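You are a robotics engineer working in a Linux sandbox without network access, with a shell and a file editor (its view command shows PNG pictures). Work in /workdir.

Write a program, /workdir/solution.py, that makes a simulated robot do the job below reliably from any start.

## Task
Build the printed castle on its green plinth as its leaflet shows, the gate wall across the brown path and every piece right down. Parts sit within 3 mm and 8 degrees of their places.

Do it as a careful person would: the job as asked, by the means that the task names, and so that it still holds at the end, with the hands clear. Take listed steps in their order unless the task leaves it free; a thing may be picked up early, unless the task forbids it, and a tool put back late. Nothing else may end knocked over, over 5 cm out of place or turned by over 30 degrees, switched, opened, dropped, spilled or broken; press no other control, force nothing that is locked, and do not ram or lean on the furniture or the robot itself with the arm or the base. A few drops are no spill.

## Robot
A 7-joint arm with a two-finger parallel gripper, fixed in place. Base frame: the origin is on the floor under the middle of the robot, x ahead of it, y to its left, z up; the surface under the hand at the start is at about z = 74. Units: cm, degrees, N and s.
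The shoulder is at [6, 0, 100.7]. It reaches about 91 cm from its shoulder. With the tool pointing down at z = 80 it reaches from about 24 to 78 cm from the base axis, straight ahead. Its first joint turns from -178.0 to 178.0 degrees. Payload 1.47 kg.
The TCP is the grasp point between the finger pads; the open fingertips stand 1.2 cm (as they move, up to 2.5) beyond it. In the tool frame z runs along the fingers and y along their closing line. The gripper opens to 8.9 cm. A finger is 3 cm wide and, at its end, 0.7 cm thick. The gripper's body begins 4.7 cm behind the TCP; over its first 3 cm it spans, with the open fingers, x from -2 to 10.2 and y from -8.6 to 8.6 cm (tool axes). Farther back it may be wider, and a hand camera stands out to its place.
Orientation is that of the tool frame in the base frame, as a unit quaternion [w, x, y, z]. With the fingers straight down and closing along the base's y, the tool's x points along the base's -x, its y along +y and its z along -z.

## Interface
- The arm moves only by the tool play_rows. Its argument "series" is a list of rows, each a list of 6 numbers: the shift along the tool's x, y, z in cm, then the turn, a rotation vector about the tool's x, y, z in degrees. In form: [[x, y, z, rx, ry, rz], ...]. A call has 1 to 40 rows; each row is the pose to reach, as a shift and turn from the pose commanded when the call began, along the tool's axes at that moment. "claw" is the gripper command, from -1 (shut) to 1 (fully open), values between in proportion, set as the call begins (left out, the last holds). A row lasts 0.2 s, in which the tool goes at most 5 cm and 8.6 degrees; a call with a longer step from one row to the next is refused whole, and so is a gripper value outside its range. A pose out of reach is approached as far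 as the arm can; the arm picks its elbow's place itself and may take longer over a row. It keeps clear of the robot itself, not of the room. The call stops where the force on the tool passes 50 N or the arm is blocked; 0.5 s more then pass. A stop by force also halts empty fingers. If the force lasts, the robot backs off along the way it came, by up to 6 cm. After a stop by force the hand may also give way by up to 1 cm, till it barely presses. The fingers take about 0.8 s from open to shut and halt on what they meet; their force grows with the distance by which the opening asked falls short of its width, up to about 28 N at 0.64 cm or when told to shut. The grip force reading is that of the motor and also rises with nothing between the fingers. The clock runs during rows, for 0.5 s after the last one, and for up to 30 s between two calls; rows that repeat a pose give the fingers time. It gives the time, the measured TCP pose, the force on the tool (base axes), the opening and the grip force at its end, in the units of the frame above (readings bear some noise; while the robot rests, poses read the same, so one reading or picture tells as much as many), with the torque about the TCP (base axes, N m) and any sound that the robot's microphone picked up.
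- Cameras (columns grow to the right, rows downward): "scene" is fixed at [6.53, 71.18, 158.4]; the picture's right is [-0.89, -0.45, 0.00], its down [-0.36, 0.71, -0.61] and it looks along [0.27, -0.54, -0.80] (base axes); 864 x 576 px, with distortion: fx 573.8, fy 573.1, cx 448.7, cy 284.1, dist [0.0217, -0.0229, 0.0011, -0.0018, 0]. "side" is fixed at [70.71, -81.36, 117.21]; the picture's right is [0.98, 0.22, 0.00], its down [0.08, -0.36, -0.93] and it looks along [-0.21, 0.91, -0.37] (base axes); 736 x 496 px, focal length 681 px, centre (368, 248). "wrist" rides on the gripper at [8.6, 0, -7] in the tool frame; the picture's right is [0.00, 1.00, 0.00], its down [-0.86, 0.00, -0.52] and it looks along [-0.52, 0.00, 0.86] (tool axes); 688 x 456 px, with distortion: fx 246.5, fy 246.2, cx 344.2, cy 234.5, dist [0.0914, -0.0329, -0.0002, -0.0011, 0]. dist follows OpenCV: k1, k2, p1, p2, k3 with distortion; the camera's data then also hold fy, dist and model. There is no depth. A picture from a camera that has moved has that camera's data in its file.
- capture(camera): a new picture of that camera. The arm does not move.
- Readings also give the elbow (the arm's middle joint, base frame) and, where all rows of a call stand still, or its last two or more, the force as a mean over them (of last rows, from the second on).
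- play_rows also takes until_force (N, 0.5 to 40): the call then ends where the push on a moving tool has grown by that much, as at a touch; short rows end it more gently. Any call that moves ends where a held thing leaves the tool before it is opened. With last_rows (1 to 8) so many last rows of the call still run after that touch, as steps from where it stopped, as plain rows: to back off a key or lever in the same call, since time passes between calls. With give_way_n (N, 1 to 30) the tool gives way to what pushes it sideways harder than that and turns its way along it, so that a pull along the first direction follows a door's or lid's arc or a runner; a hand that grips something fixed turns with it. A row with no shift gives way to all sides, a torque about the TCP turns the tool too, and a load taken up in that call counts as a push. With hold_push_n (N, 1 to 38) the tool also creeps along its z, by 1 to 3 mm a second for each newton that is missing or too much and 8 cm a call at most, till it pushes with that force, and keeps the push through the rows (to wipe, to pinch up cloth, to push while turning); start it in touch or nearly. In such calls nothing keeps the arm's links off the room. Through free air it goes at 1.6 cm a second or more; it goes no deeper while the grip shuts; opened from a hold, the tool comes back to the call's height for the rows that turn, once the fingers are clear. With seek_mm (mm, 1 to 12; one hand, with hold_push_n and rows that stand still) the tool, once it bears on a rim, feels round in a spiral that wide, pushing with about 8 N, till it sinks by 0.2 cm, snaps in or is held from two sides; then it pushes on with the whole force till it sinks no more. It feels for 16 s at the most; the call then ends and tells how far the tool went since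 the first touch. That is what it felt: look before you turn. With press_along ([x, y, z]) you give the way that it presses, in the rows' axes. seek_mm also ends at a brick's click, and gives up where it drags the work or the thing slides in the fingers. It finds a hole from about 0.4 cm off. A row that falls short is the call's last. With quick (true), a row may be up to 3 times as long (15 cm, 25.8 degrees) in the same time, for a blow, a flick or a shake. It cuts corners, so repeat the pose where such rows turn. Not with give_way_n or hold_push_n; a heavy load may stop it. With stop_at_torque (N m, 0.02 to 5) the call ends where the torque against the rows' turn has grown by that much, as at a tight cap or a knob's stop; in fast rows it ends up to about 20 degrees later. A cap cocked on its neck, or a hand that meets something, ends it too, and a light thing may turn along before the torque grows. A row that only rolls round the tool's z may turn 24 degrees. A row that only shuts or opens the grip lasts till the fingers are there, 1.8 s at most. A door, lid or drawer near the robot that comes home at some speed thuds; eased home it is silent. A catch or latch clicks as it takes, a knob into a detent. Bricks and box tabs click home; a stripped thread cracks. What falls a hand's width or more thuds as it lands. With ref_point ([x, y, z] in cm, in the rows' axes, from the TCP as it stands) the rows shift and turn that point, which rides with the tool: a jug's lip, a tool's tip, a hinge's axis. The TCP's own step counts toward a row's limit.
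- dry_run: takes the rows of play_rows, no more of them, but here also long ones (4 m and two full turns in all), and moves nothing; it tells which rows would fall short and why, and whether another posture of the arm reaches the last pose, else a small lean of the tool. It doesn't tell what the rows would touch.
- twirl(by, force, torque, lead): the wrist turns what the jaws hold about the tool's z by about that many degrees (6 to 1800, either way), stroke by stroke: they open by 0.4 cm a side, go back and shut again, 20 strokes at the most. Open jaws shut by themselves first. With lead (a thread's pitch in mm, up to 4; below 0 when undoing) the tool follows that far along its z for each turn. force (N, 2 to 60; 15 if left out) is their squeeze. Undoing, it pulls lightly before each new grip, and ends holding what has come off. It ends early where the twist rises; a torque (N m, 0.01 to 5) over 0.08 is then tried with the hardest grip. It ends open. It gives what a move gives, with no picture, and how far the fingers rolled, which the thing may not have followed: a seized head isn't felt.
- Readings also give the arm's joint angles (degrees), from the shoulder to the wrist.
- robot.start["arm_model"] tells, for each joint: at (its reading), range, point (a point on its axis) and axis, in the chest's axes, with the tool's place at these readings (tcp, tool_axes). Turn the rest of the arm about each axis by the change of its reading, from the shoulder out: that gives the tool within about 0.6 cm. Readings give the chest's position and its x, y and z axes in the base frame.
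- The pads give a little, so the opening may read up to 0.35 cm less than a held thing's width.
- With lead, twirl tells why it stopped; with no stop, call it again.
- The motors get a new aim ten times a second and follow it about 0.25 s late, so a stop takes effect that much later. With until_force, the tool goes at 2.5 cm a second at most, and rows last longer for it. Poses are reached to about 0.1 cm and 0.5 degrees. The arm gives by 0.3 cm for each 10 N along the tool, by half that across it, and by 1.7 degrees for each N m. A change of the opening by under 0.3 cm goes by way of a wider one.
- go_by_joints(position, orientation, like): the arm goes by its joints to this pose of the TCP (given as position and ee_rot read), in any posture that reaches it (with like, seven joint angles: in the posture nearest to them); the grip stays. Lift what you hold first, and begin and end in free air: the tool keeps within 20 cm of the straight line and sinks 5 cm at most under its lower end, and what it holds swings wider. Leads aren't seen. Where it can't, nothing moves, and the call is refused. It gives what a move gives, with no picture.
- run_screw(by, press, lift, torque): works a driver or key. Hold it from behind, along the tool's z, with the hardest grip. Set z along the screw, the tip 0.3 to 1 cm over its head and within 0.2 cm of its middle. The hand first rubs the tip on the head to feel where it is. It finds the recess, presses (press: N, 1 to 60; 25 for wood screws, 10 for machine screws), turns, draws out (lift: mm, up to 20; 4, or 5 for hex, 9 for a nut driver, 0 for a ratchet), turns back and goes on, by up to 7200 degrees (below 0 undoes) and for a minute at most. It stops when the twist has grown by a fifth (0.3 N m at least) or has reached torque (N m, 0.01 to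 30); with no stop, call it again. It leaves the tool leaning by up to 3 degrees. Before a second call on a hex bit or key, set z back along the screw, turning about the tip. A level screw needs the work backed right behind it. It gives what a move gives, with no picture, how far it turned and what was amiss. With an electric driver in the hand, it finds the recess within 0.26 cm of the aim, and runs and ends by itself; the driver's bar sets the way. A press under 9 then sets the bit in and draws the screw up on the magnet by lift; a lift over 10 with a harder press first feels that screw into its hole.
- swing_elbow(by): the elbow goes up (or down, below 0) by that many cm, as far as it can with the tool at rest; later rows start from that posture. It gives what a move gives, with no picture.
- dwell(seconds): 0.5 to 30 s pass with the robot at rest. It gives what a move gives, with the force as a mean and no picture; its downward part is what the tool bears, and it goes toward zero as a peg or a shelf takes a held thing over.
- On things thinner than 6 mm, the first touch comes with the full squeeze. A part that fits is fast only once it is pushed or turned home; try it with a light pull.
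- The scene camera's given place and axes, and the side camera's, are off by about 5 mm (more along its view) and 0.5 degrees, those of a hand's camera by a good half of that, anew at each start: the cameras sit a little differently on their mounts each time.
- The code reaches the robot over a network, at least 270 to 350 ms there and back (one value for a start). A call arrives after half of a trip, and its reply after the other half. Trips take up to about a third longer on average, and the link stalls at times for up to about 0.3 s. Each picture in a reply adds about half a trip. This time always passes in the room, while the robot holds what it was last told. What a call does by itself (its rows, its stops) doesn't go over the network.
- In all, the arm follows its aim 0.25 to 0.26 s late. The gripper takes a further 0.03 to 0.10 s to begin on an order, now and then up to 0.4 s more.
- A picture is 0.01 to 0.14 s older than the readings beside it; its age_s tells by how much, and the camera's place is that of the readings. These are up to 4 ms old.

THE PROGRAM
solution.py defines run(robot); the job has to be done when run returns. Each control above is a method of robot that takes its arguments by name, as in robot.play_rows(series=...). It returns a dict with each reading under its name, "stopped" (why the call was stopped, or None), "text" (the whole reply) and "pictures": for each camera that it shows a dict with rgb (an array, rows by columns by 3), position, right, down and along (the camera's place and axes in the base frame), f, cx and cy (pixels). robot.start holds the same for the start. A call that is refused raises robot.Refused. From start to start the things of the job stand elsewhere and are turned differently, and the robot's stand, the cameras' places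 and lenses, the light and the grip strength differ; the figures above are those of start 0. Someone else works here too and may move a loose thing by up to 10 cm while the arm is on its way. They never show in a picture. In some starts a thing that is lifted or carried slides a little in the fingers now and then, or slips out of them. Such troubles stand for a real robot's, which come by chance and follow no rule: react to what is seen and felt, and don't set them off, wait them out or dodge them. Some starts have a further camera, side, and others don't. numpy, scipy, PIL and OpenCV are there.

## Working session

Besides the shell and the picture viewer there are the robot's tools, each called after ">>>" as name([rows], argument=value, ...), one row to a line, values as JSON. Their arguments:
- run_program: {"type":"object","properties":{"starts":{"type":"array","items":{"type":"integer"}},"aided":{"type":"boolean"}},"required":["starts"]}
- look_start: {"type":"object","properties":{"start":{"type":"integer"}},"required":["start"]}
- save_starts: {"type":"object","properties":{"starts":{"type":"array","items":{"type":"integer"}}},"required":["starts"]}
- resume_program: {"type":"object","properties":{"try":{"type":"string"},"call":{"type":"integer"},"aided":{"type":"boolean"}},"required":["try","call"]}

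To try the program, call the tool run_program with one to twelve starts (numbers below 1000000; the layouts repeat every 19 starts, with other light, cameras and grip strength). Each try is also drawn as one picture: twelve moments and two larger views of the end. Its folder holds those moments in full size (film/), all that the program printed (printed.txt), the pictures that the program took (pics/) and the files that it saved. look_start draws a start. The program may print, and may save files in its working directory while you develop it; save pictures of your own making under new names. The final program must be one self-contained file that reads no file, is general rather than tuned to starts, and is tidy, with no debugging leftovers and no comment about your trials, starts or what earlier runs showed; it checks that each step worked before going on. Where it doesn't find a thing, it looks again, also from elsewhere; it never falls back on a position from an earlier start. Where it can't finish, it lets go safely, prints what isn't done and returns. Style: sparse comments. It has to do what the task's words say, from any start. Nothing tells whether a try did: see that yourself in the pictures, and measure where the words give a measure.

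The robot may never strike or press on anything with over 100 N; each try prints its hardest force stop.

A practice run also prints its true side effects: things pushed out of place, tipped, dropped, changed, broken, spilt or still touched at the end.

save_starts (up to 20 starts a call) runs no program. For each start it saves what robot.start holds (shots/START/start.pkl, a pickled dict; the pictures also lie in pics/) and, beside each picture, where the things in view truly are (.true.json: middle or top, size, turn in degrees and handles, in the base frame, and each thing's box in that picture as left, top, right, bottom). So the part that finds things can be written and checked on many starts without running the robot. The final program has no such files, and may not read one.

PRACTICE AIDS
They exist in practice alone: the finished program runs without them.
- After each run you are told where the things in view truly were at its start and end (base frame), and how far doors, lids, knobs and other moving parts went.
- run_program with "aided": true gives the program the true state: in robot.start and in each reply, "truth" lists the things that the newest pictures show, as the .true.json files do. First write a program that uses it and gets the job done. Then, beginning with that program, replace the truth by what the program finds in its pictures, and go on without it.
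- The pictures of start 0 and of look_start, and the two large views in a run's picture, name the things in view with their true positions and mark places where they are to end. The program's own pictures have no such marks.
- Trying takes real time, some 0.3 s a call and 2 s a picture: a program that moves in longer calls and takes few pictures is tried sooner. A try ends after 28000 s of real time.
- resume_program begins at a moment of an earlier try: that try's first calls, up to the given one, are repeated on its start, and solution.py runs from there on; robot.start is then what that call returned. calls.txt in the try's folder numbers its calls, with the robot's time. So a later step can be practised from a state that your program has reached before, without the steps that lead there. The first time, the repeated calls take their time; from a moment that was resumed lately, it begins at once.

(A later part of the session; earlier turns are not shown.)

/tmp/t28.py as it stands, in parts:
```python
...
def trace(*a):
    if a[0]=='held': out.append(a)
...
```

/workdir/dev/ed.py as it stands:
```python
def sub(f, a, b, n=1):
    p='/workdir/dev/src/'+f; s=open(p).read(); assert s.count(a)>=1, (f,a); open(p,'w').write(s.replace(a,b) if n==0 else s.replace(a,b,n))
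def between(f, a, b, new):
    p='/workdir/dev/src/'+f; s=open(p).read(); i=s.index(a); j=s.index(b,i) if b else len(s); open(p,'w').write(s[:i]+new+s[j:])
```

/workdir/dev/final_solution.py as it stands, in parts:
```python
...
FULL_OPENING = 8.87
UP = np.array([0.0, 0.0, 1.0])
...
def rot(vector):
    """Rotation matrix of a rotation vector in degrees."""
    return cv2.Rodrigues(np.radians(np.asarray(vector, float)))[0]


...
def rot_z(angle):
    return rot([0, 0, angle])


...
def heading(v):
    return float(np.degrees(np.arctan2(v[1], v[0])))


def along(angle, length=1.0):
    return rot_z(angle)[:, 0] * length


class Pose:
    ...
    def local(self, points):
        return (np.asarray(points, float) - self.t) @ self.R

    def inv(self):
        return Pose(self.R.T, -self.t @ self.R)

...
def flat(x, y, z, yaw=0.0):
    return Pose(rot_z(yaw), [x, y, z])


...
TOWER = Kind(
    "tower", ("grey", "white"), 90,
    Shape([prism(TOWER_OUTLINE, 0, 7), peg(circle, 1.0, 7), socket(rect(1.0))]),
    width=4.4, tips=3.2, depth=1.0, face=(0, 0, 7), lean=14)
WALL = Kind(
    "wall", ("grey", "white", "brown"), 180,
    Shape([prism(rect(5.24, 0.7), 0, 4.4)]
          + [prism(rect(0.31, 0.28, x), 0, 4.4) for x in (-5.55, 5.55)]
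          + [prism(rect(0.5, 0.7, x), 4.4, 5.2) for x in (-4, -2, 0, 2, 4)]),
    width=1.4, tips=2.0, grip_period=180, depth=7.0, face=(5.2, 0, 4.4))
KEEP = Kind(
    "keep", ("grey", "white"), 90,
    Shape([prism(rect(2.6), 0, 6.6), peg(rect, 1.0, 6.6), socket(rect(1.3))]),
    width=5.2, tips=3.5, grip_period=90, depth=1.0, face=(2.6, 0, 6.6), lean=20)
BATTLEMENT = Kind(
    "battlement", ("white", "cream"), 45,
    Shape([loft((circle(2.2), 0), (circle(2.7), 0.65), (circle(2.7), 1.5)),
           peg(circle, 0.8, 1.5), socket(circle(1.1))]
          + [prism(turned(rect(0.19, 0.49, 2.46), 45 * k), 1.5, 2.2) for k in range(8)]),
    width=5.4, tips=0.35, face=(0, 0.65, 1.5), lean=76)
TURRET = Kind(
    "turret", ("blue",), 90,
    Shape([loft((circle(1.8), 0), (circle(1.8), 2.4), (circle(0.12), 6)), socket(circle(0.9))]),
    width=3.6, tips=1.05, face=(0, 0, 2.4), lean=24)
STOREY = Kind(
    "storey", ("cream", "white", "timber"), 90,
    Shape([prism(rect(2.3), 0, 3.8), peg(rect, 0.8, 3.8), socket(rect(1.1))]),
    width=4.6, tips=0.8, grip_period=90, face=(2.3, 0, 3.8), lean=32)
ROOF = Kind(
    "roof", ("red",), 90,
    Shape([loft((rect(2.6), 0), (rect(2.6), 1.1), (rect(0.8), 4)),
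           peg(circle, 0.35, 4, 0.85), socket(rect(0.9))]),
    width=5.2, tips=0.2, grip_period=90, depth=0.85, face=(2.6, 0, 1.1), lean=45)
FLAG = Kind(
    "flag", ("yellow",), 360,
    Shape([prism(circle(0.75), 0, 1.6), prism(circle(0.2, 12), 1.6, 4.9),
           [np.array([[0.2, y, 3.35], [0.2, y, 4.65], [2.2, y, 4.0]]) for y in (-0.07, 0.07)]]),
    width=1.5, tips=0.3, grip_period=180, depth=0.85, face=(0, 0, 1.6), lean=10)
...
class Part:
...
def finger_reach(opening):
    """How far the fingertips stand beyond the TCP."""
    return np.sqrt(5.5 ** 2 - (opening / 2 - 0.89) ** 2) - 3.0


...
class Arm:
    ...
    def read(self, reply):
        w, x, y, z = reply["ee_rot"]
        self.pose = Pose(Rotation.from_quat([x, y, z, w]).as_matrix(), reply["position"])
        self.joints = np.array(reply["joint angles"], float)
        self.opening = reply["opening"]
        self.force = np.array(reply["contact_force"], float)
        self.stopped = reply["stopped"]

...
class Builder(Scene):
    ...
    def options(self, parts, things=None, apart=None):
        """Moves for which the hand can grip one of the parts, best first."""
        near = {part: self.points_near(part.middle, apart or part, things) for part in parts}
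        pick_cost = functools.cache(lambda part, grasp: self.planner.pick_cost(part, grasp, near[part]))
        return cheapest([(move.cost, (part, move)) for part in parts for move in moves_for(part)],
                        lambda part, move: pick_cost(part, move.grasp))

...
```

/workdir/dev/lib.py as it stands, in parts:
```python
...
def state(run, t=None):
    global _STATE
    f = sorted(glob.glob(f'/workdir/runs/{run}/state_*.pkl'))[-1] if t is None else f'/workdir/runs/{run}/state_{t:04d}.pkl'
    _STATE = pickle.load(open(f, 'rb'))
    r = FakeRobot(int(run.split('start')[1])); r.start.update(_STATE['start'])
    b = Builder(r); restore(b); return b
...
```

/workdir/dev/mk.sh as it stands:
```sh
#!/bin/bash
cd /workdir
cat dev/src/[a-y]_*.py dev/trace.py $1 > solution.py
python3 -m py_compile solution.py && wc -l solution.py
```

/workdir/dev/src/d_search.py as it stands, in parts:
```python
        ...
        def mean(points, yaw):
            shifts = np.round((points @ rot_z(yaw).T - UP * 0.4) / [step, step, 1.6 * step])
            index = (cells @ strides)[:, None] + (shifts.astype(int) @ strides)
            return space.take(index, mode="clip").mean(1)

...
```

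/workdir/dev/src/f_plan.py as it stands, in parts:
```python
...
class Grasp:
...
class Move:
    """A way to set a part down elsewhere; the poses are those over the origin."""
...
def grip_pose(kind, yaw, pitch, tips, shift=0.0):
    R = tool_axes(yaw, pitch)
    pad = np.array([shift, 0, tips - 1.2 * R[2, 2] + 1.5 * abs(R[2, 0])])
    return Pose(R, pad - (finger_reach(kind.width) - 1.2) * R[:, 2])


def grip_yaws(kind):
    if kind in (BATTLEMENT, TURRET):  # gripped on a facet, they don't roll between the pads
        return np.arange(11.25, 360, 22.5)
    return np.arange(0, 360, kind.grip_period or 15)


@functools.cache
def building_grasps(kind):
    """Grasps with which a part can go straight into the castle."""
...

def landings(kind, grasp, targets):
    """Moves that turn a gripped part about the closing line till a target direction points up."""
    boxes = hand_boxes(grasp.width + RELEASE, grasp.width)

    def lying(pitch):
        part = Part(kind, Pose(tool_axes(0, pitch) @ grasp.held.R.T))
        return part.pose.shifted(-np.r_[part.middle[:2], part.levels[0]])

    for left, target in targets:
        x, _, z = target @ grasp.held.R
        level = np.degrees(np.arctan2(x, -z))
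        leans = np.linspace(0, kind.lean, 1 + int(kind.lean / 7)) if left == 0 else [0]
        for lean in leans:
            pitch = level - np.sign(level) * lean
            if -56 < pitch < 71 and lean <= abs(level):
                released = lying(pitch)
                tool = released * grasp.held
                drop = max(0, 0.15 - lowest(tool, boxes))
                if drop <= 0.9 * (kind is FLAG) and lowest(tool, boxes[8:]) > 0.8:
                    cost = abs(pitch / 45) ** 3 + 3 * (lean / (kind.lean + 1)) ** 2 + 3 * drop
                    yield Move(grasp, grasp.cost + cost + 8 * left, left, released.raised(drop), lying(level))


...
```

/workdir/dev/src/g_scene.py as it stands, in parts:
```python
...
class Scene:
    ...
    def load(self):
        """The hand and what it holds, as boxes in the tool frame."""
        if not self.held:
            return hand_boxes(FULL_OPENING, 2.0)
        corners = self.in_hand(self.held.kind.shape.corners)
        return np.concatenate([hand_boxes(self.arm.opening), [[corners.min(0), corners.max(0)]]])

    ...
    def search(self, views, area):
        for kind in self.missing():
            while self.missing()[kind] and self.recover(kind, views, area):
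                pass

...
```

```bash
cd /workdir && cat dev/src/g_scene.py; cat /tmp/r1.py; cat dev/lib.py
```

```text
# ---------------------------------------------------------------- looking

BENCH = np.array([[-15.0, -70.0], [105.0, 95.0]])
SURVEY_Z = 106.0
PARKING_Z = 108.0
CARRY_STEP = 2.2  # cm a row with a part in the hand


class Scene:
    """What is where on the bench, kept up to date by the hand camera."""

    def __init__(self, robot):
        self.robot = robot
        self.arm = Arm(robot)
        self.planner = Planner(self.arm.kin)
        self.mount = Pose()
        self.slots = leaflet_steps()
        self.plinth = None
        self.fixed = []
        self.loose = []
        self.bench = self.spots = np.zeros((0, 3))
        self.held = None
        self.in_hand = None  # the held part's pose in the tool frame

    @property
    def castle(self):
        return [part for part in (self.plinth, *(slot.part for slot in self.slots)) if part]

    @property
    def things(self):
        return self.castle + self.loose + self.fixed

    def others(self, part):
        return [thing for thing in (*self.things, self.held) if thing and thing is not part]

    def missing(self):
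        counts = collections.Counter(slot.kind for slot in self.slots if not slot.part)
        return counts - collections.Counter(part.kind for part in (*self.loose, self.held) if part)

    def look(self):
        picture = self.robot.capture(camera="wrist")["pictures"]["wrist"]
        view = View(picture, self.arm.opening, self.mount)
        self.arm.pose = view.tool
        if self.held:
            self.held.pose = view.tool * self.in_hand
        trace("look", view.tool)
        return view

    def load(self):
        """The hand and what it holds, as boxes in the tool frame."""
        if not self.held:
            return hand_boxes(FULL_OPENING, 2.0)
        corners = self.in_hand(self.held.kind.shape.corners)
        return np.concatenate([hand_boxes(self.arm.opening), [[corners.min(0), corners.max(0)]]])

    def note_peaks(self):
        groups = [self.castle] * bool(self.plinth) + [[part] for part in self.loose]
        peaks = [np.r_[group[0].middle[:2], max(part.levels[1] for part in group)] for group in groups]
        self.planner.peaks = [peak for peak in peaks if peak[2] > TRAVEL_Z - 2.1]

    def travel(self, goal, opening=None):
        """Goes straight up, over everything, and straight down to the goal."""
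        arm, planner, boxes = self.arm, self.planner, self.load()
        self.note_peaks()
        rise, (*fall, over) = planner.climb(arm.pose, boxes), planner.climb(goal, boxes)
        route = planner.route(rise[-1], over, boxes)
        if route is None:
            raise Trouble("there is no free way")
        if rise[-1].t[2] > arm.pose.t[2] + 0.5:
            route = [arm.pose.raised(0.5), *rise, rise[-1]] + route
        if self.held:
            why = arm.move(*route, over, step=CARRY_STEP)
        elif len(route) > 3:
            why = arm.move(*route[:3], settle=0) or arm.move(*route[3:], over, opening=opening)
        else:
            why = arm.move(*route, over, opening=opening)
        if not why and (fall or over.t[2] > goal.t[2] + 0.1):
            why = arm.move(*fall, goal, step=2.5)
        if why:
            raise Trouble(f"the arm stopped on its way ({why})")
        if abs(arm.joints[2]) > 30 and goal.t[2] > TRAVEL_Z:
            arm.read(self.robot.swing_elbow(by=15))
            trace("swing", arm.reply)

    def parking(self, turn=0, radius=42):
        return self.planner.from_polar(self.arm.kin.azimuth(self.arm.pose.t) + turn, radius, PARKING_Z, 0, 0)

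    def straighten(self):
        """From high over the bench, takes up the posture with the elbow up."""
        if not any(self.arm.jump(self.parking(turn, radius)) for turn in (0, 20, -20) for radius in (42, 50)):
            raise Trouble("the arm can't take up its working posture")

    def views_from(self, poses):
        views = []
        for pose in poses:
            if pose is not None:
                try:
                    self.travel(pose, FULL_OPENING)
                    views.append(self.look())
                except Trouble as trouble:
                    trace("skipped", trouble)
        return views

    def sweep(self, first, last, offset=0.0):
        """Pictures of the bench between two azimuths, near and far."""
        at = self.planner.from_polar
        return self.views_from(
            [at(azimuth + offset, 39, SURVEY_Z, 0, 10) for azimuth in np.arange(first, last + 1, 25)]
            + [at(azimuth + offset, 60, SURVEY_Z, 0, 31) for azimuth in np.arange(last - 5, first, -17.5)])

    def look_round(self, point, turns=(-110, 0, 110), distance=25, top=False):
        self.note_peaks()
        turns = sorted(turns, reverse=bool(self.planner.polar(self.arm.pose)[3] > 0))
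        poses = [self.planner.lookout(point, turn, distance) for turn in turns]
        poses[len(turns) // 2:0] = [self.planner.lookout(point, 0, distance, 30)] * top
        return self.views_from(poses)

    def note(self, part, views):
        """Takes a part that has been found into the stock."""
        if part.kind is WALL:
            part.door = door_warmth(part, nearest_views(part, views, 12), self.things)
        if part.kind is TURRET and part.pose.tilt < 5:
            face_windows(part, nearest_views(part, views, 8))
        if part.kind is FLAG and part.pose.tilt < 5:
            face_pennant(part, nearest_views(part, views, 8))
        trace("found", part.kind.name, part.pose, part.door)
        for slot in self.slots:
            if slot.kind is part.kind and not slot.part and fits(part, self.plinth.pose * slot.pose):
                slot.part = part
                return
        self.loose.append(part)

    def take_stock(self, views):
        for part in find(self.missing(), views, BENCH, self.things):
            self.note(part, views)

    def survey(self):
        self.plinth, self.loose, self.fixed, self.slots = None, [], [], leaflet_steps()
        self.arm.move(self.arm.pose.at_height(max(self.arm.pose.t[2], PARKING_Z)))
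        self.straighten()
        views = self.sweep(-50, 100)
        self.plinth = find_plinth(views, BENCH)
        if not self.plinth:
            views += self.sweep(-100, 150, 10)
            self.plinth = find_plinth(views, BENCH)
        if not self.plinth:
            raise Trouble("the plinth isn't to be seen")
        self.mount, _ = calibrate(self.plinth, views, [])
        self.fixed = [part for part in [find_leaflet(views, BENCH, [self.plinth])] if part]
        self.planner.tall = skins(self.fixed)
        self.take_stock(views)
        views += self.look_round(self.plinth.pose.t)
        close = views[-3:] + nearest_views(self.plinth, views[:-3], 8)
        self.mount, edges = calibrate(self.plinth, close, self.things)
        trace("mount", self.mount.t, rotvec(self.mount.R), edges, self.plinth.pose)
        turn = path_side(self.plinth, nearest_views(self.plinth, views, 8), self.things)
        if edges < 0.55 or turn is None:
            raise Trouble("the plinth and its path can't be made out")
        self.plinth.pose = self.plinth.pose * Pose(rot_z(turn))
        for view in views:
            view.camera = view.reading * self.mount
        self.take_stock(views)
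        self.bench, self.spots, self.planner.clutter = ground(views, BENCH, self.things)

    def confirm(self, part, views, span=0.5):
        """Measures a loose part anew; False if it isn't there."""
        probe = Part(part.kind, part.pose)
        edges = locate(probe, views, self.others(part), span)
        trace("confirm", part.kind.name, edges, probe.pose.t - part.pose.t, wrap(probe.pose.yaw - part.pose.yaw))
        if edges < (0.5 if part.standing else 0.42):
            return False
        round_one = part.kind is TURRET and part.standing
        part.pose = Pose(part.pose.R, probe.pose.t) if round_one else probe.pose
        return True

    def stays(self, part, views):
        """Whether the views show a part at its pose; None if they hardly show that place."""
        probe = Part(part.kind, part.pose)
        _, edges, points = fit([probe], views, self.others(part), (0.3, 0.3, 0.3, 2, 2, 4),
                               Pose(part.pose.R, part.middle), (3,) + FINE)
        trace("stays", part.kind.name, edges, points, probe.pose.t - part.pose.t, rotvec(probe.pose.R @ part.pose.R.T))
        return None if points < 50 else bool(edges > 0.42 and fits(probe, part.pose))

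    def measure_castle(self, views, support=None):
        """Follows small shifts of the castle; False if it isn't where it was."""
        castle, start = self.castle, self.plinth.pose
        others = [thing for thing in self.others(None) if thing not in castle]
        motion, edges, _ = fit(castle, views, others, (0.5, 0.5, 0, 0, 0, 3), start, emphasis={support: 4})
        _, plinth_edges, points = fit([self.plinth], views, castle + others, (0,) * 6, reaches=(2.5,))
        trace("castle", self.plinth.pose, edges, plinth_edges, points)
        if max(edges, plinth_edges) < 0.42:
            self.shift_castle(motion.inv())
            return False
        return True

    def shift_castle(self, motion):
        for part in self.castle:
            part.pose = motion * part.pose

    def follow_castle(self, views):
        """Measures the castle, and looks for it nearby if it has been moved."""
        if self.measure_castle(views):
            return
        old = self.plinth.pose
        found = find_plinth(views, old.t[:2] + np.array([[-25], [25]]), 0.35)
        if found:
            turn = path_side(found, views, [])
            yaw = old.yaw + wrap(found.pose.yaw - old.yaw, 90) if turn is None else found.pose.yaw + turn
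            self.shift_castle(flat(*found.pose.t, yaw) * old.inv())
        if not self.measure_castle(views):
            raise Trouble("the plinth isn't where it was")

    def review(self, views):
        """Forgets the parts that the views show to be gone from their places."""
        def close(part):
            return [view for view in nearest_views(part, views, 6)
                    if np.linalg.norm(view.camera.t - part.middle) < 42]

        if len(close(self.plinth)) > 1:
            self.follow_castle(close(self.plinth))
            carried = []
            for slot in reversed(self.slots):
                if slot.part:
                    loaded = any(np.allclose(slot.pose.t[:2], top.pose.t[:2]) for top in carried)
                    if loaded or self.stays(slot.part, close(slot.part)) is not False:
                        carried.append(slot)
                    else:
                        trace("NOTE gone", slot.name, slot.part.pose)
                        slot.part = None
            slot = next((slot for slot in self.slots if not slot.part), None)
            if slot and self.missing()[slot.kind]:
                part = Part(slot.kind, self.plinth.pose * slot.pose)
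                if self.stays(part, close(part)):  # it has dropped onto its seat
                    self.note(part, views)
        self.loose = [part for part in self.loose
                      if len(close(part)) < 2 or self.stays(part, close(part)) is not False]
        for part in self.loose:
            if part.kind is TURRET and part.standing and len(close(part)) > 2:
                face_windows(part, close(part))

    def recover(self, kind, views, area):
        """Finds a missing part, however it lies, by the colours of a kind; False if there is none."""
        places = likely_places(kind, views, area, self.things, self.bench)
        for point in itertools.islice(places, 12 if area is BENCH else 5):
            kinds = [other for other in self.missing() if other.resembles(kind)]
            edges, part = identify(kinds, point, views, self.things)
            if 0.3 < edges < 0.62:
                views += self.look_round(part.middle, (-70, 70), 20, top=True)
                edges, part = identify(kinds, point, views, self.things)
            if edges > 0.5:
                settle(part)
                self.note(part, views)
                return True
        return False

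    def search(self, views, area):
        for kind in self.missing():
            while self.missing()[kind] and self.recover(kind, views, area):
                pass

    def look_over(self, point):
        """Checks all things round a point, and looks further and further for those that are gone."""
        views = self.look_round(point, top=True)
        self.review(views)
        self.search(views, point[:2] + np.array([[-22], [22]]))
        if self.missing():
            views += self.look_round(self.plinth.pose.t, (-150, -55, 55, 150), top=True)
            self.review(views)
            points = np.array([point[:2], self.plinth.pose.t[:2]])
            self.search(views, np.array([points.min(0) - 24, points.max(0) + 24]))
        for first, last in ((-50, 100), (-100, 150)):
            if self.missing():
                views += self.sweep(first, last, 8)
                self.take_stock(views)
                self.search(views, BENCH)

    def sight_held(self, view):
        """The held part's pose in the tool frame; None if it isn't seen.

        One view hardly tells a turn between the pads from a shift, so a turn must fit much better.
        """
        kind, start = self.held.kind, self.held.pose
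        pads = view.tool * Pose(rot([90, 0, 0]), UP * (finger_reach(self.arm.opening) - 1.2))
        sliding = (0.005, 0.005, 0.5, 0, 0, 0 if kind is TURRET else 0.3)
        turning = (0.5, 0.5, 0.1, 1, 0 if kind is TURRET else 3, 5)
        swung = Part(kind, start)
        scan(swung, [view], self.castle, 1.2, 16, pads)
        results = []
        for doubt, starts, freedom, frame in (
                (0, [start], sliding, None),
                (0.03, [start.raised(dz) for dz in np.arange(-1.5, 0.8, 0.25)], sliding, None),
                (0.2, [start, swung.pose], turning, pads)):
            probe = Part(kind, start)
            edges = best_fit(probe, starts, [view], self.castle, freedom, frame)
            results.append((edges - doubt, edges, probe.pose))
        _, edges, pose = max(results, key=lambda result: result[0])
        trace("held", kind.name, [r[0] for r in results], pose.t - start.t, rotvec(pose.R @ start.R.T), "SLID" * int(np.linalg.norm(pose.t - start.t) > 0.2 or pose is results[2][2]))
        return view.tool.inv() * pose if edges > 0.42 else None

    def measure_held(self, view):
        """Follows the held part if it has slid in the fingers; False if it can't be made out."""
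        seen = self.sight_held(view)
        if seen:
            self.in_hand = seen
            self.held.pose = view.tool * seen
        return seen is not None


exec(open('/workdir/dev/lib.py').read())
b=state('031_start415',538)
keep=[p for p in b.loose if p.kind is KEEP][0]
kin=b.arm.kin; print(kin.shoulder, kin.range, keep.pose.t, keep.pose.yaw, kin.azimuth(keep.pose.t))
print(kin.forward(np.zeros(7))[1], kin.forward(np.zeros(7))[0].t)
R0=kin.range.copy()
def maxr(pitch,z,dyaw=0):
    best=0,None
    for r in np.arange(70,96,0.25):
        t=b.planner.from_polar(9,r,z,dyaw,pitch); q=kin.solve(t)
        if q is not None: best=r,q.round()
    return best
for lab in ('as is','loose'):
    print(lab)
    for p in (30,40,50,60,70): print(p,maxr(p,78),maxr(p,78,20)[0],maxr(p,81)[0],maxr(p,88))
    kin.range[3,0]=27; kin.range[5,0]=-60
import glob, pickle, json, time, sys, os
for _f in sorted(glob.glob('/workdir/dev/src/[a-y]_*.py')): exec(compile(open(_f).read(), _f, 'exec'))
def trace(*a): pass
np.set_printoptions(suppress=True, linewidth=200, precision=2)
TK = {'castle plinth': PLINTH, 'round tower': TOWER, 'tower battlement': BATTLEMENT, 'pointed turret': TURRET, 'plain wall': WALL}
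def truth(start):
    out = {}
    for f in glob.glob(f'/workdir/shots/{start % 19}/pics/*.true.json'):
        for t in json.load(open(f))['things']:
            if t['name'] in TK: out[tuple(t['centre'])] = Part(TK[t['name']], flat(*t['centre'][:2], 74, t['yaw']))
    return list(out.values())
def overlay(v, parts, sc=2):
    im = cv2.resize(np.clip(v.rgb[..., ::-1], 0, 255).astype(np.uint8), None, fx=sc, fy=sc, interpolation=cv2.INTER_CUBIC)
    for p in parts:
        if p.kind.name == 'hand':
            m = cv2.resize(v.cover([p]).astype(np.uint8), None, fx=sc, fy=sc, interpolation=0)
            cv2.drawContours(im, cv2.findContours(m, cv2.RETR_LIST, 1)[0], -1, (0, 255, 255), 1)
            continue
        W, _ = edge_points(p, v, [v.hand] + [q for q in parts if q is not p and q.kind.name != 'hand'])
        for q in v.project(W): cv2.circle(im, tuple(np.round(((q + .5) * sc - .5) * 16).astype(int).tolist()), 10, (255, 0, 255), -1, cv2.LINE_AA, 4)
    return im
KN = {k.name: k for k in (PLINTH, TOWER, WALL, KEEP, BATTLEMENT, TURRET, STOREY, ROOF, FLAG, LEAFLET)}
def load6(s):
    R, t, P = pickle.load(open('/workdir/dev/cal.pkl', 'rb'))[s]
    L = pickle.load(open(f'/workdir/runs/006_start{s}/log.pkl', 'rb'))
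    return [View(l['pic'], 8.87, Pose(R, t)) for l in L], [Part(KN[n], Pose(R, t)) for n, R, t in P]
PAL = dict(timber=(200, 0, 200), wood=(40, 60, 80), grey=(140, 140, 140), white=(255, 255, 255), cream=(255, 200, 255), blue=(255, 60, 0), red=(0, 0, 255), yellow=(0, 255, 255), green=(0, 170, 0), brown=(0, 120, 255))
def classes(v): return sum(m[..., None] / 255 * np.array(PAL[k]) for k, m in v.colours.items()).astype(np.uint8)
def montage(ims, cols, name='m1'):
    ims = list(ims); H = max(i.shape[0] for i in ims); W = max(i.shape[1] for i in ims)
    ims = [cv2.copyMakeBorder(i, 0, H - i.shape[0], 0, W - i.shape[1], 0) for i in ims]
    while len(ims) % cols: ims.append(ims[0] * 0)
    cv2.imwrite(f'/workdir/v/{name}.png', np.vstack([np.hstack(ims[i:i + cols]) for i in range(0, len(ims), cols)]))
def pic(f):
    d = json.load(open(f[:-4] + '.json')); d['rgb'] = cv2.imread(f)[..., ::-1]; return d
def load7(s, mount=None):
    return [View(pic(f), 8.87, mount or Pose()) for f in sorted(glob.glob(f'/workdir/runs/007_start{s}/pics/*_wrist.png'))[1:]]
AREA = np.array([[-15., -70], [105, 95]])
COUNTS = {TOWER: 4, WALL: 4, KEEP: 1, BATTLEMENT: 4, TURRET: 4, STOREY: 1, ROOF: 1, FLAG: 1}
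def found7(s):
    R, t, P = pickle.load(open(f'/workdir/dev/found{s}.pkl', 'rb'))
    return load7(s, Pose(R, t)), [Part(KN[n], Pose(R_, t_)) for n, R_, t_ in P]
def crop(v, im, point, r=50, sc=1):
    u, w = (v.project(np.reshape(point, (1, 3)))[0] * sc).astype(int); r = int(r * sc)
    return cv2.copyMakeBorder(im, r, r, r, r, 0)[w:w + 2 * r, u:u + 2 * r]

_t = open('/workdir/dev/trace.py').read(); exec(_t[_t.index('_STATE = None'):]); _pickle = pickle
class FakeRobot:
    def __init__(self, s): self.start = pickle.load(open(f'/workdir/shots/{s % 19}/start.pkl', 'rb'))
def state(run, t=None):
    global _STATE
    f = sorted(glob.glob(f'/workdir/runs/{run}/state_*.pkl'))[-1] if t is None else f'/workdir/runs/{run}/state_{t:04d}.pkl'
    _STATE = pickle.load(open(f, 'rb'))
    r = FakeRobot(int(run.split('start')[1])); r.start.update(_STATE['start'])
    b = Builder(r); restore(b); return b
def wrist(run): return sorted(glob.glob(f'/workdir/runs/{run}/pics/*_wrist.png'), key=lambda f: int(os.path.basename(f).split('_')[0]))
def loud():
    global trace
    _t = open('/workdir/dev/trace.py').read(); ns = dict(globals()); exec(_t[:_t.index('_LOG')], ns)
    def trace(*a): print('   ', *[ns['_fmt'](x) for x in a])
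def show(views, parts, point, r=60, sc=2, name='m1', cols=None):
    montage([crop(v, overlay(v, parts, sc), point, r, sc) for v in views if v.sees(point) or v.inside(v.project(np.reshape(point,(1,3))))[0]], cols or min(len(views), 5), name)

def looks(run, t):
    """Number of pictures taken before the dump at time t (None: the end)."""
    n = 0
    for l in open(f'/workdir/runs/{run}/trace.txt'):
        n += ' look ' in l
        if t is not None and f'dump {t:04d}' in l: break
    return n
def times(run): return [int(f[-8:-4]) for f in sorted(glob.glob(f'/workdir/runs/{run}/state_*.pkl'))]
def step_views(run, t, b):
    T = times(run) + [None]
    return [View(pic(f), 8.87, b.mount) for f in wrist(run)[1 + looks(run, t):1 + looks(run, T[T.index(t) + 1])]]
def with_bench(run, b):
    if not len(b.bench):
        t = times(run)[0]; b0 = state(run, t)
        b.bench = ground([View(pic(f), 8.87, b.mount) for f in wrist(run)[1:looks(run, t) + 1]], BENCH, b0.things)[0]
    return b
```

```bash
cd /workdir && cat dev/ed.py; python3 /tmp/r1.py; python3 - <<'E'
import pickle
s=pickle.load(open('/workdir/shots/16/start.pkl','rb'))
print(s['arm_model'])
E
grep -n "keep" runs/031_start415/trace.txt | head -20
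```

```text
def sub(f, a, b, n=1):
    p='/workdir/dev/src/'+f; s=open(p).read(); assert s.count(a)>=1, (f,a); open(p,'w').write(s.replace(a,b) if n==0 else s.replace(a,b,n))
def between(f, a, b, new):
    p='/workdir/dev/src/'+f; s=open(p).read(); i=s.index(a); j=s.index(b,i) if b else len(s); open(p,'w').write(s[:i]+new+s[j:])
[  5.99  -0.02 100.7 ] [[-166.  166.]
 [-107.  109.]
 [-166.  166.]
 [  34.  176.]
 [-166.  166.]
 [   8.  169.]
 [-166.  166.]] [93.81 14.22 74.  ] 61.40926009439788 9.20778915709952
[[  5.99  -0.02 100.7 ]
 [  5.99  -0.02 100.7 ]
 [  5.99  -0.02 130.  ]
 [ 11.24  -0.01 130.  ]
 [  3.48  -0.02 164.25]
 [  3.48  -0.02 164.25]
 [ -4.12  -0.02 173.95]] [ -4.12  -0.02 188.93]
as is
30 (np.float64(83.25), array([ 9., 78.,  0., 36., -0., 37.,  0.])) 82.5 83.5 (np.float64(83.25), array([ 9., 68.,  0., 37., -0., 45.,  0.]))
40 (np.float64(85.75), array([ 9., 81.,  0., 34., -0., 24.,  0.])) 84.75 86.0 (np.float64(86.25), array([ 9., 72.,  0., 35., -0., 33.,  0.]))
50 (np.float64(87.0), array([ 9., 84.,  0., 36., -0., 10.,  0.])) 86.0 87.5 (np.float64(88.25), array([ 9., 75.,  0., 36., -0., 19.,  0.]))
60 (0, None) 86.5 0 (0, None)
70 (0, None) 86.5 0 (0, None)
loose
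30 (np.float64(83.5), array([ 9., 80.,  0., 32., -0., 39.,  0.])) 82.75 83.75 (np.float64(83.5), array([ 9., 71.,  0., 31., -0., 48.,  0.]))
40 (np.float64(86.0), array([ 9., 85.,  0., 27., -0., 27.,  0.])) 85.0 86.25 (np.float64(86.5), array([ 9., 75.,  0., 30., -0., 35.,  0.]))
50 (np.float64(87.25), array([ 9., 86.,  0., 32., -0., 12.,  0.])) 86.5 88.0 (np.float64(88.5), array([ 9., 78.,  0., 31., -0., 21.,  0.]))
60 (np.float64(87.75), array([ 9., 92.,  0., 29., -0., -1.,  0.])) 87.0 88.5 (np.float64(89.5), array([ 9., 81.,  0., 33., -0.,  7.,  0.]))
70 (np.float64(87.0), array([  9.,  96.,   0.,  28.,   0., -15.,  -0.])) 87.0 88.0 (np.float64(89.5), array([ 9., 85.,  0., 32.,  0., -7., -0.]))
{'at': [-44.77, -14.65, 17.34, 116.53, 4.43, 77.51, 151.08], 'range': [[-175.0, 175.0], [-116.0, 118.0], [-175.0, 175.0], [-3.0, 181.0], [-175.0, 175.0], [-95.0, 178.0], [-175.0, 175.0]], 'point': [[6.0, 0.0, 0.0], [6.0, 0.0, 0.0], [0.74, 5.22, 28.35], [5.28, 2.91, 29.61], [36.31, -13.54, 29.75], [36.31, -13.54, 29.75], [42.96, -17.22, 20.05]], 'axis': [[0.0, 0.0, 1.0], [0.7043, 0.7099, 0.0], [-0.1795, 0.1781, 0.9675], [0.4675, 0.8808, -0.0754], [0.8546, -0.4722, -0.2163], [0.4836, 0.8753, 0.0001], [0.0001, 0.0001, -1.0]], 'slides': [False, False, False, False, False, False, False], 'tcp': [42.96, -17.22, 5.07], 'tool_axes': [[-1.0, 0.0, -0.0001], [0.0, 1.0, 0.0001], [0.0001, 0.0001, -1.0]]}
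68: 139 candidate keep <88.08 13.16 74.00 yaw 66.6 tilt 0.0> 0.97 0.81 0 0.97
88: 145 found keep <88.08 13.16 74.00 yaw 66.6 tilt 0.0> 0.00
531: 686 NOTE move keep <88.08 13.16 74.00 yaw 66.6 tilt 0.0> 0 2.85 [-8.43 40.00] [30.00 40.00] <59.20 -9.80 74.00 yaw 120.0 tilt 0.0>
536: 692 confirm keep 0.05 [-0.5, 0.37, 0.0] 3.10
537: 692 TROUBLE the keep wasn't where it had been
544: 698 candidate peak keep [94.6, 14.41, 76.28] 0.98
545: 699 candidate fallen keep <93.49 14.19 81.10 yaw 60.8 tilt 173.0> 0.83 0.49
546: 699 candidate fallen keep <93.84 14.25 74.00 yaw 61.4 tilt 0.8> 1.00 0.71
547: 699 candidate fallen keep <93.29 14.14 81.33 yaw -116.3 tilt 156.1> 0.82 0.44
548: 699 candidate fallen keep <93.96 14.16 74.41 yaw -118.5 tilt 3.3> 0.97 0.54
549: 699 candidate fallen keep <93.53 13.73 75.10 yaw 60.3 tilt 4.0> 0.87 0.45
550: 699 candidate fallen keep <92.90 14.12 82.60 yaw 59.0 tilt 169.8> 0.74 0.35
551: 699 candidate fallen keep <90.25 16.11 78.07 yaw -28.5 tilt 89.9> 0.80 0.44
552: 699 candidate fallen keep <96.64 12.66 78.22 yaw 151.8 tilt 91.6> 0.75 0.42
553: 699 candidate fallen keep <94.59 13.58 74.99 yaw -120.8 tilt 12.1> 0.92 0.38
554: 699 candidate fallen keep <92.96 14.03 82.18 yaw -118.0 tilt 149.1> 0.71 0.39
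555: 699 candidate fallen keep <96.32 12.78 78.70 yaw 151.2 tilt 101.2> 0.78 0.52
556: 699 candidate fallen keep <90.38 16.05 77.86 yaw -28.6 tilt 85.2> 0.77 0.55
557: 699 found keep <93.81 14.22 74.00 yaw 61.4 tilt 0.0> 0.00
559: 703 TROUBLE the keep can't be gripped
```

```bash
cd /workdir && cat > /tmp/r2.py <<'E'
exec(open('/workdir/dev/lib.py').read())
import collections
R=collections.defaultdict(list)
for s in range(19):
    _,_,P=pickle.load(open(f'/workdir/dev/found{s}.pkl','rb'))
    for n,R_,t in P: R[n].append(round(float(np.hypot(t[0]-6,t[1])),0))
for n,v in R.items(): print(n,len(v),sorted(v)[:6],sorted(v)[-14:])
E
python3 /tmp/r2.py; grep -h "wasn't where" runs/0[23]*_start*/trace.txt | awk '{print $4}' | sort | uniq -c
```

```text
      2 battlement
      3 keep
      2 tower
      3 turretTraceback (most recent call last):
  File "/tmp/r2.py", line 5, in <module>
    _,_,P=pickle.load(open(f'/workdir/dev/found{s}.pkl','rb'))
                      ~~~~^^^^^^^^^^^^^^^^^^^^^^^^^^^^^^^^^^^
FileNotFoundError: [Errno 2] No such file or directory: '/workdir/dev/found10.pkl'
```

```bash
cd /workdir && cat > /tmp/r2.py <<'E'
import collections,glob,re,numpy as np
R=collections.defaultdict(list); seen=set()
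for f in sorted(glob.glob('/workdir/runs/0[23]*_start*/trace.txt'),reverse=True):
    s=int(re.search(r'start(\d+)',f).group(1))%19
    if s in seen: continue
    L=[l for l in open(f) if ' found ' in l][:20]
    if len(L)<20: continue
    seen.add(s)
    for l in L:
        m=re.search(r'found (\w+) <(\S+) (\S+)',l); R[m.group(1)].append(int(round(np.hypot(float(m.group(2))-6,float(m.group(3))))))
print(len(seen))
for n,v in R.items(): print(n,len(v),sorted(v)[:8],sorted(v)[-14:])
E
python3 /tmp/r2.py; ls runs | grep -c "^0[23]"
```

```text
19
turret 76 [24, 31, 33, 33, 35, 37, 37, 39] [69, 69, 69, 70, 70, 70, 71, 71, 72, 77, 77, 78, 80, 82]
tower 77 [17, 30, 30, 31, 32, 33, 33, 34] [70, 70, 70, 70, 70, 72, 72, 75, 75, 77, 78, 80, 82, 82]
wall 76 [32, 33, 34, 35, 36, 37, 37, 38] [67, 68, 68, 68, 68, 69, 70, 73, 73, 73, 74, 74, 76, 85]
roof 19 [45, 47, 48, 53, 56, 59, 65, 66] [59, 65, 66, 67, 68, 70, 71, 71, 73, 76, 79, 80, 82, 83]
battlement 75 [29, 32, 32, 33, 33, 33, 36, 37] [67, 69, 70, 70, 70, 70, 70, 72, 74, 75, 75, 79, 80, 81]
storey 19 [60, 62, 64, 66, 67, 67, 68, 72] [67, 68, 72, 72, 75, 78, 78, 78, 79, 79, 81, 82, 82, 83]
keep 19 [43, 50, 54, 62, 63, 63, 71, 75] [63, 71, 75, 78, 79, 80, 80, 82, 82, 83, 84, 84, 85, 85]
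flag 19 [35, 52, 54, 55, 58, 58, 58, 59] [58, 58, 59, 59, 64, 64, 67, 67, 68, 68, 69, 70, 73, 81]
35
```

```bash
cd /workdir && cp -r dev/src dev/src_v16 && python3 - <<'E'
exec(open('dev/ed.py').read())
sub('f_plan.py','''    pad = np.array([shift, 0, tips - 1.2 * R[2, 2] + 1.5 * abs(R[2, 0])])
''','''    pad = along(yaw, shift) + UP * (tips - 1.2 * R[2, 2] + 1.5 * abs(R[2, 0]))
''')
between('f_plan.py','@functools.cache\ndef fetching_moves','def landings','''def face_points(half, low, high):
    """Points over the upright plane midway between two faces of a part."""
    shares = np.indices((11, 11)).reshape(2, -1) / 10
    return np.c_[half * (2 * shares[0] - 1), 0 * shares[0], low + (high - low) * shares[1]]


def pad_margins(x, depth):
    """How far inside a pad's outline points lie, given from the middle of its tip."""
    return np.minimum(np.minimum(1.5 - abs(x), depth), 3.4 - depth)


@functools.cache
def fetching_moves(kind):
    """Moves, also with leaning, skewed, high, narrow and off-centre grasps, that fetch a standing part."""
    moves = []
    skews = (0, -15, 15, -30, 30) if kind.grip_period else (0,)
    rolls = (0, -15, 15, -30, 30) if kind is WALL else (0,)
    holds = list(itertools.product(range(-40, 60, 10), (0, -3, 3) if kind is WALL else (0,)))
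    holds += itertools.product((45, 50), (-0.7, -1.4, -2.1, -2.8, -3.5, -5))  # for what is barely in reach
    for yaw, (pitch, shift), skew, roll, high, narrow in itertools.product(
            grip_yaws(kind), holds, skews, rolls, (0, 1), (0, 1)):
        tips = 0.8 * kind.face[2] - 0.5 if high else kind.tips + abs(roll) / 30
        held = grip_pose(kind, yaw, pitch, tips, shift)
        x, _, z = held.local(face_points(*kind.face) @ rot_z(yaw).T).T
        if shift and pad_margins(x, finger_reach(kind.width) - z).max() < 0.3:
            continue
        pivot = Pose(None, along(yaw, shift * (kind is WALL)) - along(90, np.sign(roll) * kind.width / 2))
        tool = pivot * Pose(rot_z(skew) @ rot([roll, 0, 0])) * pivot.inv() * held
        opening = min(kind.width + (0.85 if narrow else 1.8) + abs(skew) / 14 + abs(roll) / 6, FULL_OPENING)
        cost = abs(pitch) / 25 + abs(skew) / 12 + abs(roll) / 10 + high + 1.5 * narrow
        cost += abs(shift) / 3 if kind is WALL else 2 - 1.5 * shift if shift else 0
        moves.append(Move(Grasp(tool, held, kind.width, opening, cost, abs(skew) * (kind is not WALL)), cost))
    return moves


def pinches(kind, up):
    """Ways to close on a part: axes with y across it, its width, and points midway between the pads."""
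    spins = np.arange(0, 360, kind.grip_period) if kind.face[0] else heading(up) + np.arange(0, 360, 30)
    ways = [(rot_z(spin), kind.width, face_points(*kind.face) @ rot_z(spin).T) for spin in spins]
    if kind is WALL:
        face = face_points(4.5, -0.7, 0.7)[:, [0, 2, 1]] + 2.6 * UP
        ways += [(rot([side, 0, 0]), 5.2, face) for side in (90, -90)]
    return [way for way in ways if abs(way[0][:, 1] @ up) < 0.72]


def fingerings(R, width, face):
    """Grasps with the tool's axes R that cover enough of a face."""
    middle = face.mean(0)
    x, _, z = ((face - middle) @ R).T
    for dx, dz in itertools.product(np.arange(-6, 7) * min(0.8, 0.3 + np.ptp(x) / 10),
                                    np.arange(z.min() + 0.35, z.max() + 2, 0.25 + np.ptp(z) / 25)):
        margin = pad_margins(x - dx, dz - z)
        if margin.max() > 0.33:
            lever = np.hypot(x[margin > 0].mean(), z[margin > 0].mean())
            spread = np.hypot(x[margin > 0].std(), z[margin > 0].std())
            tool = Pose(R, middle + R @ [dx, 0, dz - finger_reach(width)])
            cost = 8 * max(0, 1 - margin.max()) ** 2 + lever * (0.15 + 0.25 / (spread + 0.2))
            yield Grasp(tool, tool, width, width + 1.8, cost)


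''')
E
cat > /tmp/r3.py <<'E'
exec(open('/workdir/dev/lib.py').read())
b=state('031_start415',538)
keep=[p for p in b.loose if p.kind is KEEP][0]
b.loose.remove(keep)
for kind in (KEEP,STOREY,ROOF,TOWER,BATTLEMENT,TURRET,FLAG,WALL):
    t=time.time(); n=len(fetching_moves(kind)); print(kind.name,n,round(time.time()-t,1))
    for yaw in ((0,20,45) if kind.grip_period==90 else (0,30,60,90) if kind is WALL else (0,45,90) if kind is FLAG else (0,)):
        out=[]; t=time.time()
        for r in np.arange(79,94,1.0):
            p=Part(kind,flat(*(b.arm.kin.shoulder[:2]+along(9,r)[:2]),74,9+yaw))
            o=next(b.options([p]),None)
            out.append(f'{r:.0f}:{o[0]:.1f}' if o else '')
            if not o: break
        print('  ',yaw,' '.join(out),round(time.time()-t,1))
E
python3 /tmp/r3.py
```

```text
keep 1600 0.2
   0 79:0.8 80:1.2 81:1.2 82:1.2 83:1.2 84:1.7 85:1.7 86:2.0 87:3.9 88:2.9 89:6.3 90:7.9 91:9.4 92:11.6  7.0
   20 79:0.9 80:1.3 81:1.3 82:1.3 83:1.7 84:1.7 85:2.0 86:2.2 87:3.1 88:4.3 89:7.8 90:9.3 91:10.8  5.9
   45 79:1.4 80:1.9 81:1.8 82:2.3 83:3.1 84:3.5 85:3.5 86:4.6 87:5.1 88:8.5 89:10.0 90:11.7 91:13.2  9.9
storey 1520 0.2
   0 79:0.8 80:1.3 81:1.3 82:1.3 83:1.4 84:1.7 85:1.7 86:2.3 87:4.4 88:4.0 89:7.0 90:9.0 91:10.5  5.8
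   20 79:0.9 80:1.3 81:1.3 82:1.3 83:1.7 84:1.7 85:2.2 86:2.5 87:4.2 88:5.4 89:8.5 90:10.1 91:11.5  6.5
   45 79:1.4 80:1.9 81:2.1 82:2.6 83:3.0 84:3.5 85:3.9 86:4.7 87:5.6 88:9.4 89:10.8 90:12.5  8.3
roof 1360 0.2
   0 79:0.9 80:1.4 81:1.3 82:1.3 83:1.5 84:1.8 85:1.7 86:2.6 87:4.6 88:6.5 89:7.4  3.5
   20 79:0.9 80:1.3 81:1.3 82:1.3 83:1.7 84:1.7 85:2.2 86:2.7 87:6.1 88:7.3 89:9.4 90:10.4  4.9
   45 79:1.4 80:1.9 81:2.2 82:3.0 83:3.0 84:3.5 85:4.1 86:4.9 87:5.9 88:9.6 89:11.0  5.8
tower 1152 0.2
   0 79:0.8 80:1.1 81:1.2 82:1.2 83:1.2 84:1.6 85:1.6 86:1.9 87:2.6 88:2.7 89:6.3  4.7
battlement 640 0.1
   0 79:0.8 80:1.3 81:1.3 82:1.3 83:1.8 84:1.7 85:1.8 86:2.2 87:3.1  2.1
turret 672 0.1
   0 79:0.8 80:1.3 81:1.3 82:1.3 83:1.5 84:1.7 85:1.7 86:2.1 87:2.7  2.0
flag 400 0.1
   0 79:0.8 80:1.1 81:1.2 82:1.2 83:1.2 84:1.6 85:1.6 86:2.2 87:4.3 88:4.3  1.1
   45 79:1.4 80:1.9 81:2.1 82:3.0 83:3.0 84:3.5 85:3.9 86:4.7 87:5.6  1.6
   90 79:9.9  1.1
wall 8400 0.9
   0 79:0.8 80:1.1 81:1.2 82:1.2 83:1.2 84:1.6 85:1.6 86:1.9 87:2.0 88:2.3 89:2.7 90:3.0 91:3.5 92:3.8 93:4.5 3.1
   30 79:1.3 80:1.3 81:1.3 82:1.8 83:1.8 84:2.2 85:2.3 86:2.7 87:3.3 88:3.7 89:4.1 90:4.9 91:5.2 92:6.1 93:7.4 13.2
   60 79:2.1 80:2.3 81:2.5 82:3.0 83:3.6 84:4.1 85:4.0 86:4.2 87:4.5 88:5.0 89:5.8 90:7.3 91:8.4 92:9.5  32.4
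   90 79:2.1 80:3.3 81:3.3 82:3.3 83:3.3 84:3.3 85:3.3 86:4.2 87:6.5 88:7.6  16.6
```

```bash
cd /workdir && python3 - <<'E'
exec(open('dev/ed.py').read())
sub('f_plan.py','''        cost += abs(shift) / 3 if kind is WALL else 2 - 1.5 * shift if shift else 0
''','''        cost += abs(shift) * (0.33 if kind is WALL else 2.2)
''')
E
cat dev/trace.py; ls dev; tail -5 runs/031_start415/calls.txt; ls runs/031_start415 | head -60 | tr '\n' ' '
```

```text
import pickle as _pickle, time as _time
_T0 = _time.time()
def _fmt(a):
    if isinstance(a, dict) and "ee_rot" in a:
        extra = [l for l in a["text"].split("\n") if not l.startswith(("time", "position", "ee_rot", "contact_force", "torque", "opening", "gripper_force", "joint", "elbow", "chest"))]
        return "t=%.1f F=%s op=%.2f g=%.0f q=%s stop=%s %s" % (a["time"], a["contact_force"], a["opening"], a["gripper_force"], np.round(a["joint angles"]).astype(int).tolist(), a["stopped"], extra or "")
    if isinstance(a, Pose):
        return "<%.2f %.2f %.2f yaw %.1f tilt %.1f>" % (*a.t, a.yaw, a.tilt)
    if isinstance(a, np.ndarray):
        return str(np.round(a.astype(float), 2).tolist())
    if isinstance(a, (float, np.floating)):
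        return "%.2f" % a
    if isinstance(a, (list, tuple)):
        return "[" + " ".join(_fmt(x) for x in a) + "]"
    return str(a)
_LOG = []
def trace(*args):
    if args[0] == "pickle":
        _pickle.dump(args[2], open(args[1] + ".pkl", "wb"))
        return
    with open("trace.txt", "a") as f:
        print("%4.0f" % (_time.time() - _T0), *[_fmt(a) for a in args], file=f)



_STATE = None
_KN = {k.name: k for k in (PLINTH, TOWER, WALL, KEEP, BATTLEMENT, TURRET, STOREY, ROOF, FLAG, LEAFLET)}
def _enc(p):
    return p and (p.kind.name, p.pose.R.tolist(), p.pose.t.tolist(), float(p.door))
def _dec(e):
    return e and Part(_KN[e[0]], Pose(np.array(e[1]), e[2]), e[3])
def dump(b):
    state = dict(time=b.arm.reply["time"], mount=(b.mount.R.tolist(), b.mount.t.tolist()), plinth=_enc(b.plinth), fixed=[_enc(p) for p in b.fixed],
                 loose=[_enc(p) for p in b.loose], slots=[_enc(s.part) for s in b.slots], spots=b.spots.round(1).tolist(), bench=b.bench[::9].round(1).tolist(),
                 doubts=[np.array(d).tolist() for d in b.doubts], clutter=b.planner.clutter.round(1).tolist(), start={k: b.robot.start[k] for k in ("arm_model", "chest axes", "chest position")})
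    _pickle.dump(state, open("state_%04d.pkl" % state["time"], "wb"))
    trace("dump", "%04d" % state["time"])
def restore(b):
    s = _STATE
    if s:
        b.mount = Pose(np.array(s["mount"][0]), s["mount"][1]); b.plinth = _dec(s["plinth"]); b.fixed = [_dec(e) for e in s["fixed"]]
        b.loose = [_dec(e) for e in s["loose"]]; b.spots = np.array(s["spots"]); b.planner.clutter = np.array(s["clutter"]).reshape(-1, 3)
        for slot, e in zip(b.slots, s["slots"]): slot.part = _dec(e)
        b.bench = np.array(s.get('bench', []))
        b.doubts = [np.array(d) for d in s.get('doubts', [])]
        b.planner.tall = skins(b.fixed)
base0.py
cal.pkl
dims.py
drop.py
e1.py
e2.py
e3.py
e4.py
e5.py
ed.py
final.py
final_solution.py
found0.pkl
found1.pkl
found2.pkl
found3.pkl
found4.pkl
found5.pkl
found6.pkl
found7.pkl
found8.pkl
found9.pkl
geo.py
lib.py
mk.sh
src
src_v11
src_v14
src_v15
src_v16
sum.sh
tr.sh
trace.py
view.py
x0.py
x1.py
x2.py
x3.py
xs.py
285 536.8 s capture
286 538.5 s play_rows
287 538.9 s capture
288 563.9 s play_rows
289 566.8 s play_rows
calls.txt film film.png pics printed.txt solution.py state_0000.pkl state_0111.pkl state_0146.pkl state_0172.pkl state_0201.pkl state_0236.pkl state_0268.pkl state_0285.pkl state_0305.pkl state_0345.pkl state_0372.pkl state_0406.pkl state_0427.pkl state_0464.pkl state_0495.pkl state_0527.pkl state_0534.pkl state_0538.pkl trace.txt 
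```

```bash
cd /workdir && cat > /tmp/resume.py <<'E'
import pickle,sys
s=pickle.load(open(f'/workdir/runs/{sys.argv[1]}/state_{int(sys.argv[2]):04d}.pkl','rb'))
open('/tmp/state_extra.py','w').write('\n_STATE = '+repr(s).replace('np.float64','float')+'\n')
E
python3 /tmp/resume.py 031_start415 538 && dev/mk.sh /tmp/state_extra.py && grep -n "^28[4-9]" runs/031_start415/calls.txt; ls -la solution.py
```

```text
2177 solution.py
284:284 536.5 s play_rows
285:285 536.8 s capture
286:286 538.5 s play_rows
287:287 538.9 s capture
288:288 563.9 s play_rows
289:289 566.8 s play_rows
-rw-r--r-- 1 agent agent 243026 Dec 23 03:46 solution.py
```

>>> resume_program(try="031_start415", call=287)

```text
start 415: the program ran to its end; ended at 1334 s after 401 calls; force stops 0; side effects: none; picture: runs/036_start415/film.png
truly, at the start (base frame, cm): castle plinth middle [52.5, 16.9, 75.3], turned -50.0 degrees; round tower middle [39.0, 7.1, 77.9], turned -5.0 degrees; tower battlement middle [30.5, 20.8, 75.2], turned -62.0 degrees; pointed turret middle [21.4, 48.0, 77.0], turned 41.0 degrees; round tower middle [47.5, 56.4, 77.9], turned 133.0 degrees; tower battlement middle [13.1, 32.4, 75.2], turned -52.0 degrees; pointed turret middle [39.5, 60.2, 77.0], turned -91.0 degrees; round tower middle [32.8, 31.8, 77.9], turned 20.0 degrees; tower battlement middle [33.6, 46.4, 75.2], turned 161.0 degrees; pointed turret middle [41.5, 50.6, 77.0], turned 66.0 degrees; round tower middle [62.9, 30.8, 77.9], turned 111.0 degrees; tower battlement middle [47.3, 43.3, 75.2], turned 84.0 degrees; pointed turret middle [23.1, 39.5, 77.0], turned 54.0 degrees; plain wall middle [59.9, -6.4, 76.6], turned -48.0 degrees; plain wall middle [66.3, -2.9, 76.6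], turned -35.0 degrees; plain wall middle [70.0, 4.5, 76.6], turned 114.0 degrees
truly, at the end (base frame, cm): castle plinth middle [52.5, 16.9, 75.3], turned -50.0 degrees; round tower middle [63.1, 16.1, 79.5], turned 40.0 degrees; tower battlement middle [63.1, 16.1, 83.8], turned -95.0 degrees; pointed turret middle [42.0, 17.7, 87.1], turned -49.0 degrees; round tower middle [51.7, 6.3, 79.5], turned 130.0 degrees; tower battlement middle [51.8, 6.3, 83.8], turned -140.0 degrees; pointed turret middle [51.8, 6.3, 87.1], turned -139.0 degrees; round tower middle [42.0, 17.7, 79.5], turned 41.0 degrees; tower battlement middle [42.0, 17.7, 83.8], turned 131.0 degrees; pointed turret middle [63.2, 16.1, 87.1], turned 39.0 degrees; round tower middle [53.4, 27.4, 79.5], turned 130.0 degrees; tower battlement middle [53.4, 27.5, 83.8], turned 41.0 degrees; pointed turret middle [53.4, 27.5, 87.1], turned 39.0 degrees; plain wall middle [57.4, 11.3, 78.2], turned 41.0 degrees; plain wall middle [47.6, 22.5, 78.2], turned -139.0 degrees; plain wall middle [58.3, 21.7, 78.2], turned 131.0 degrees
Setback: the keep wasn't where it had been.
The battlement has slipped out of the fingers.
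The roof has slipped out of the fingers.
The roof has slipped out of the fingers.
The castle stands.
```

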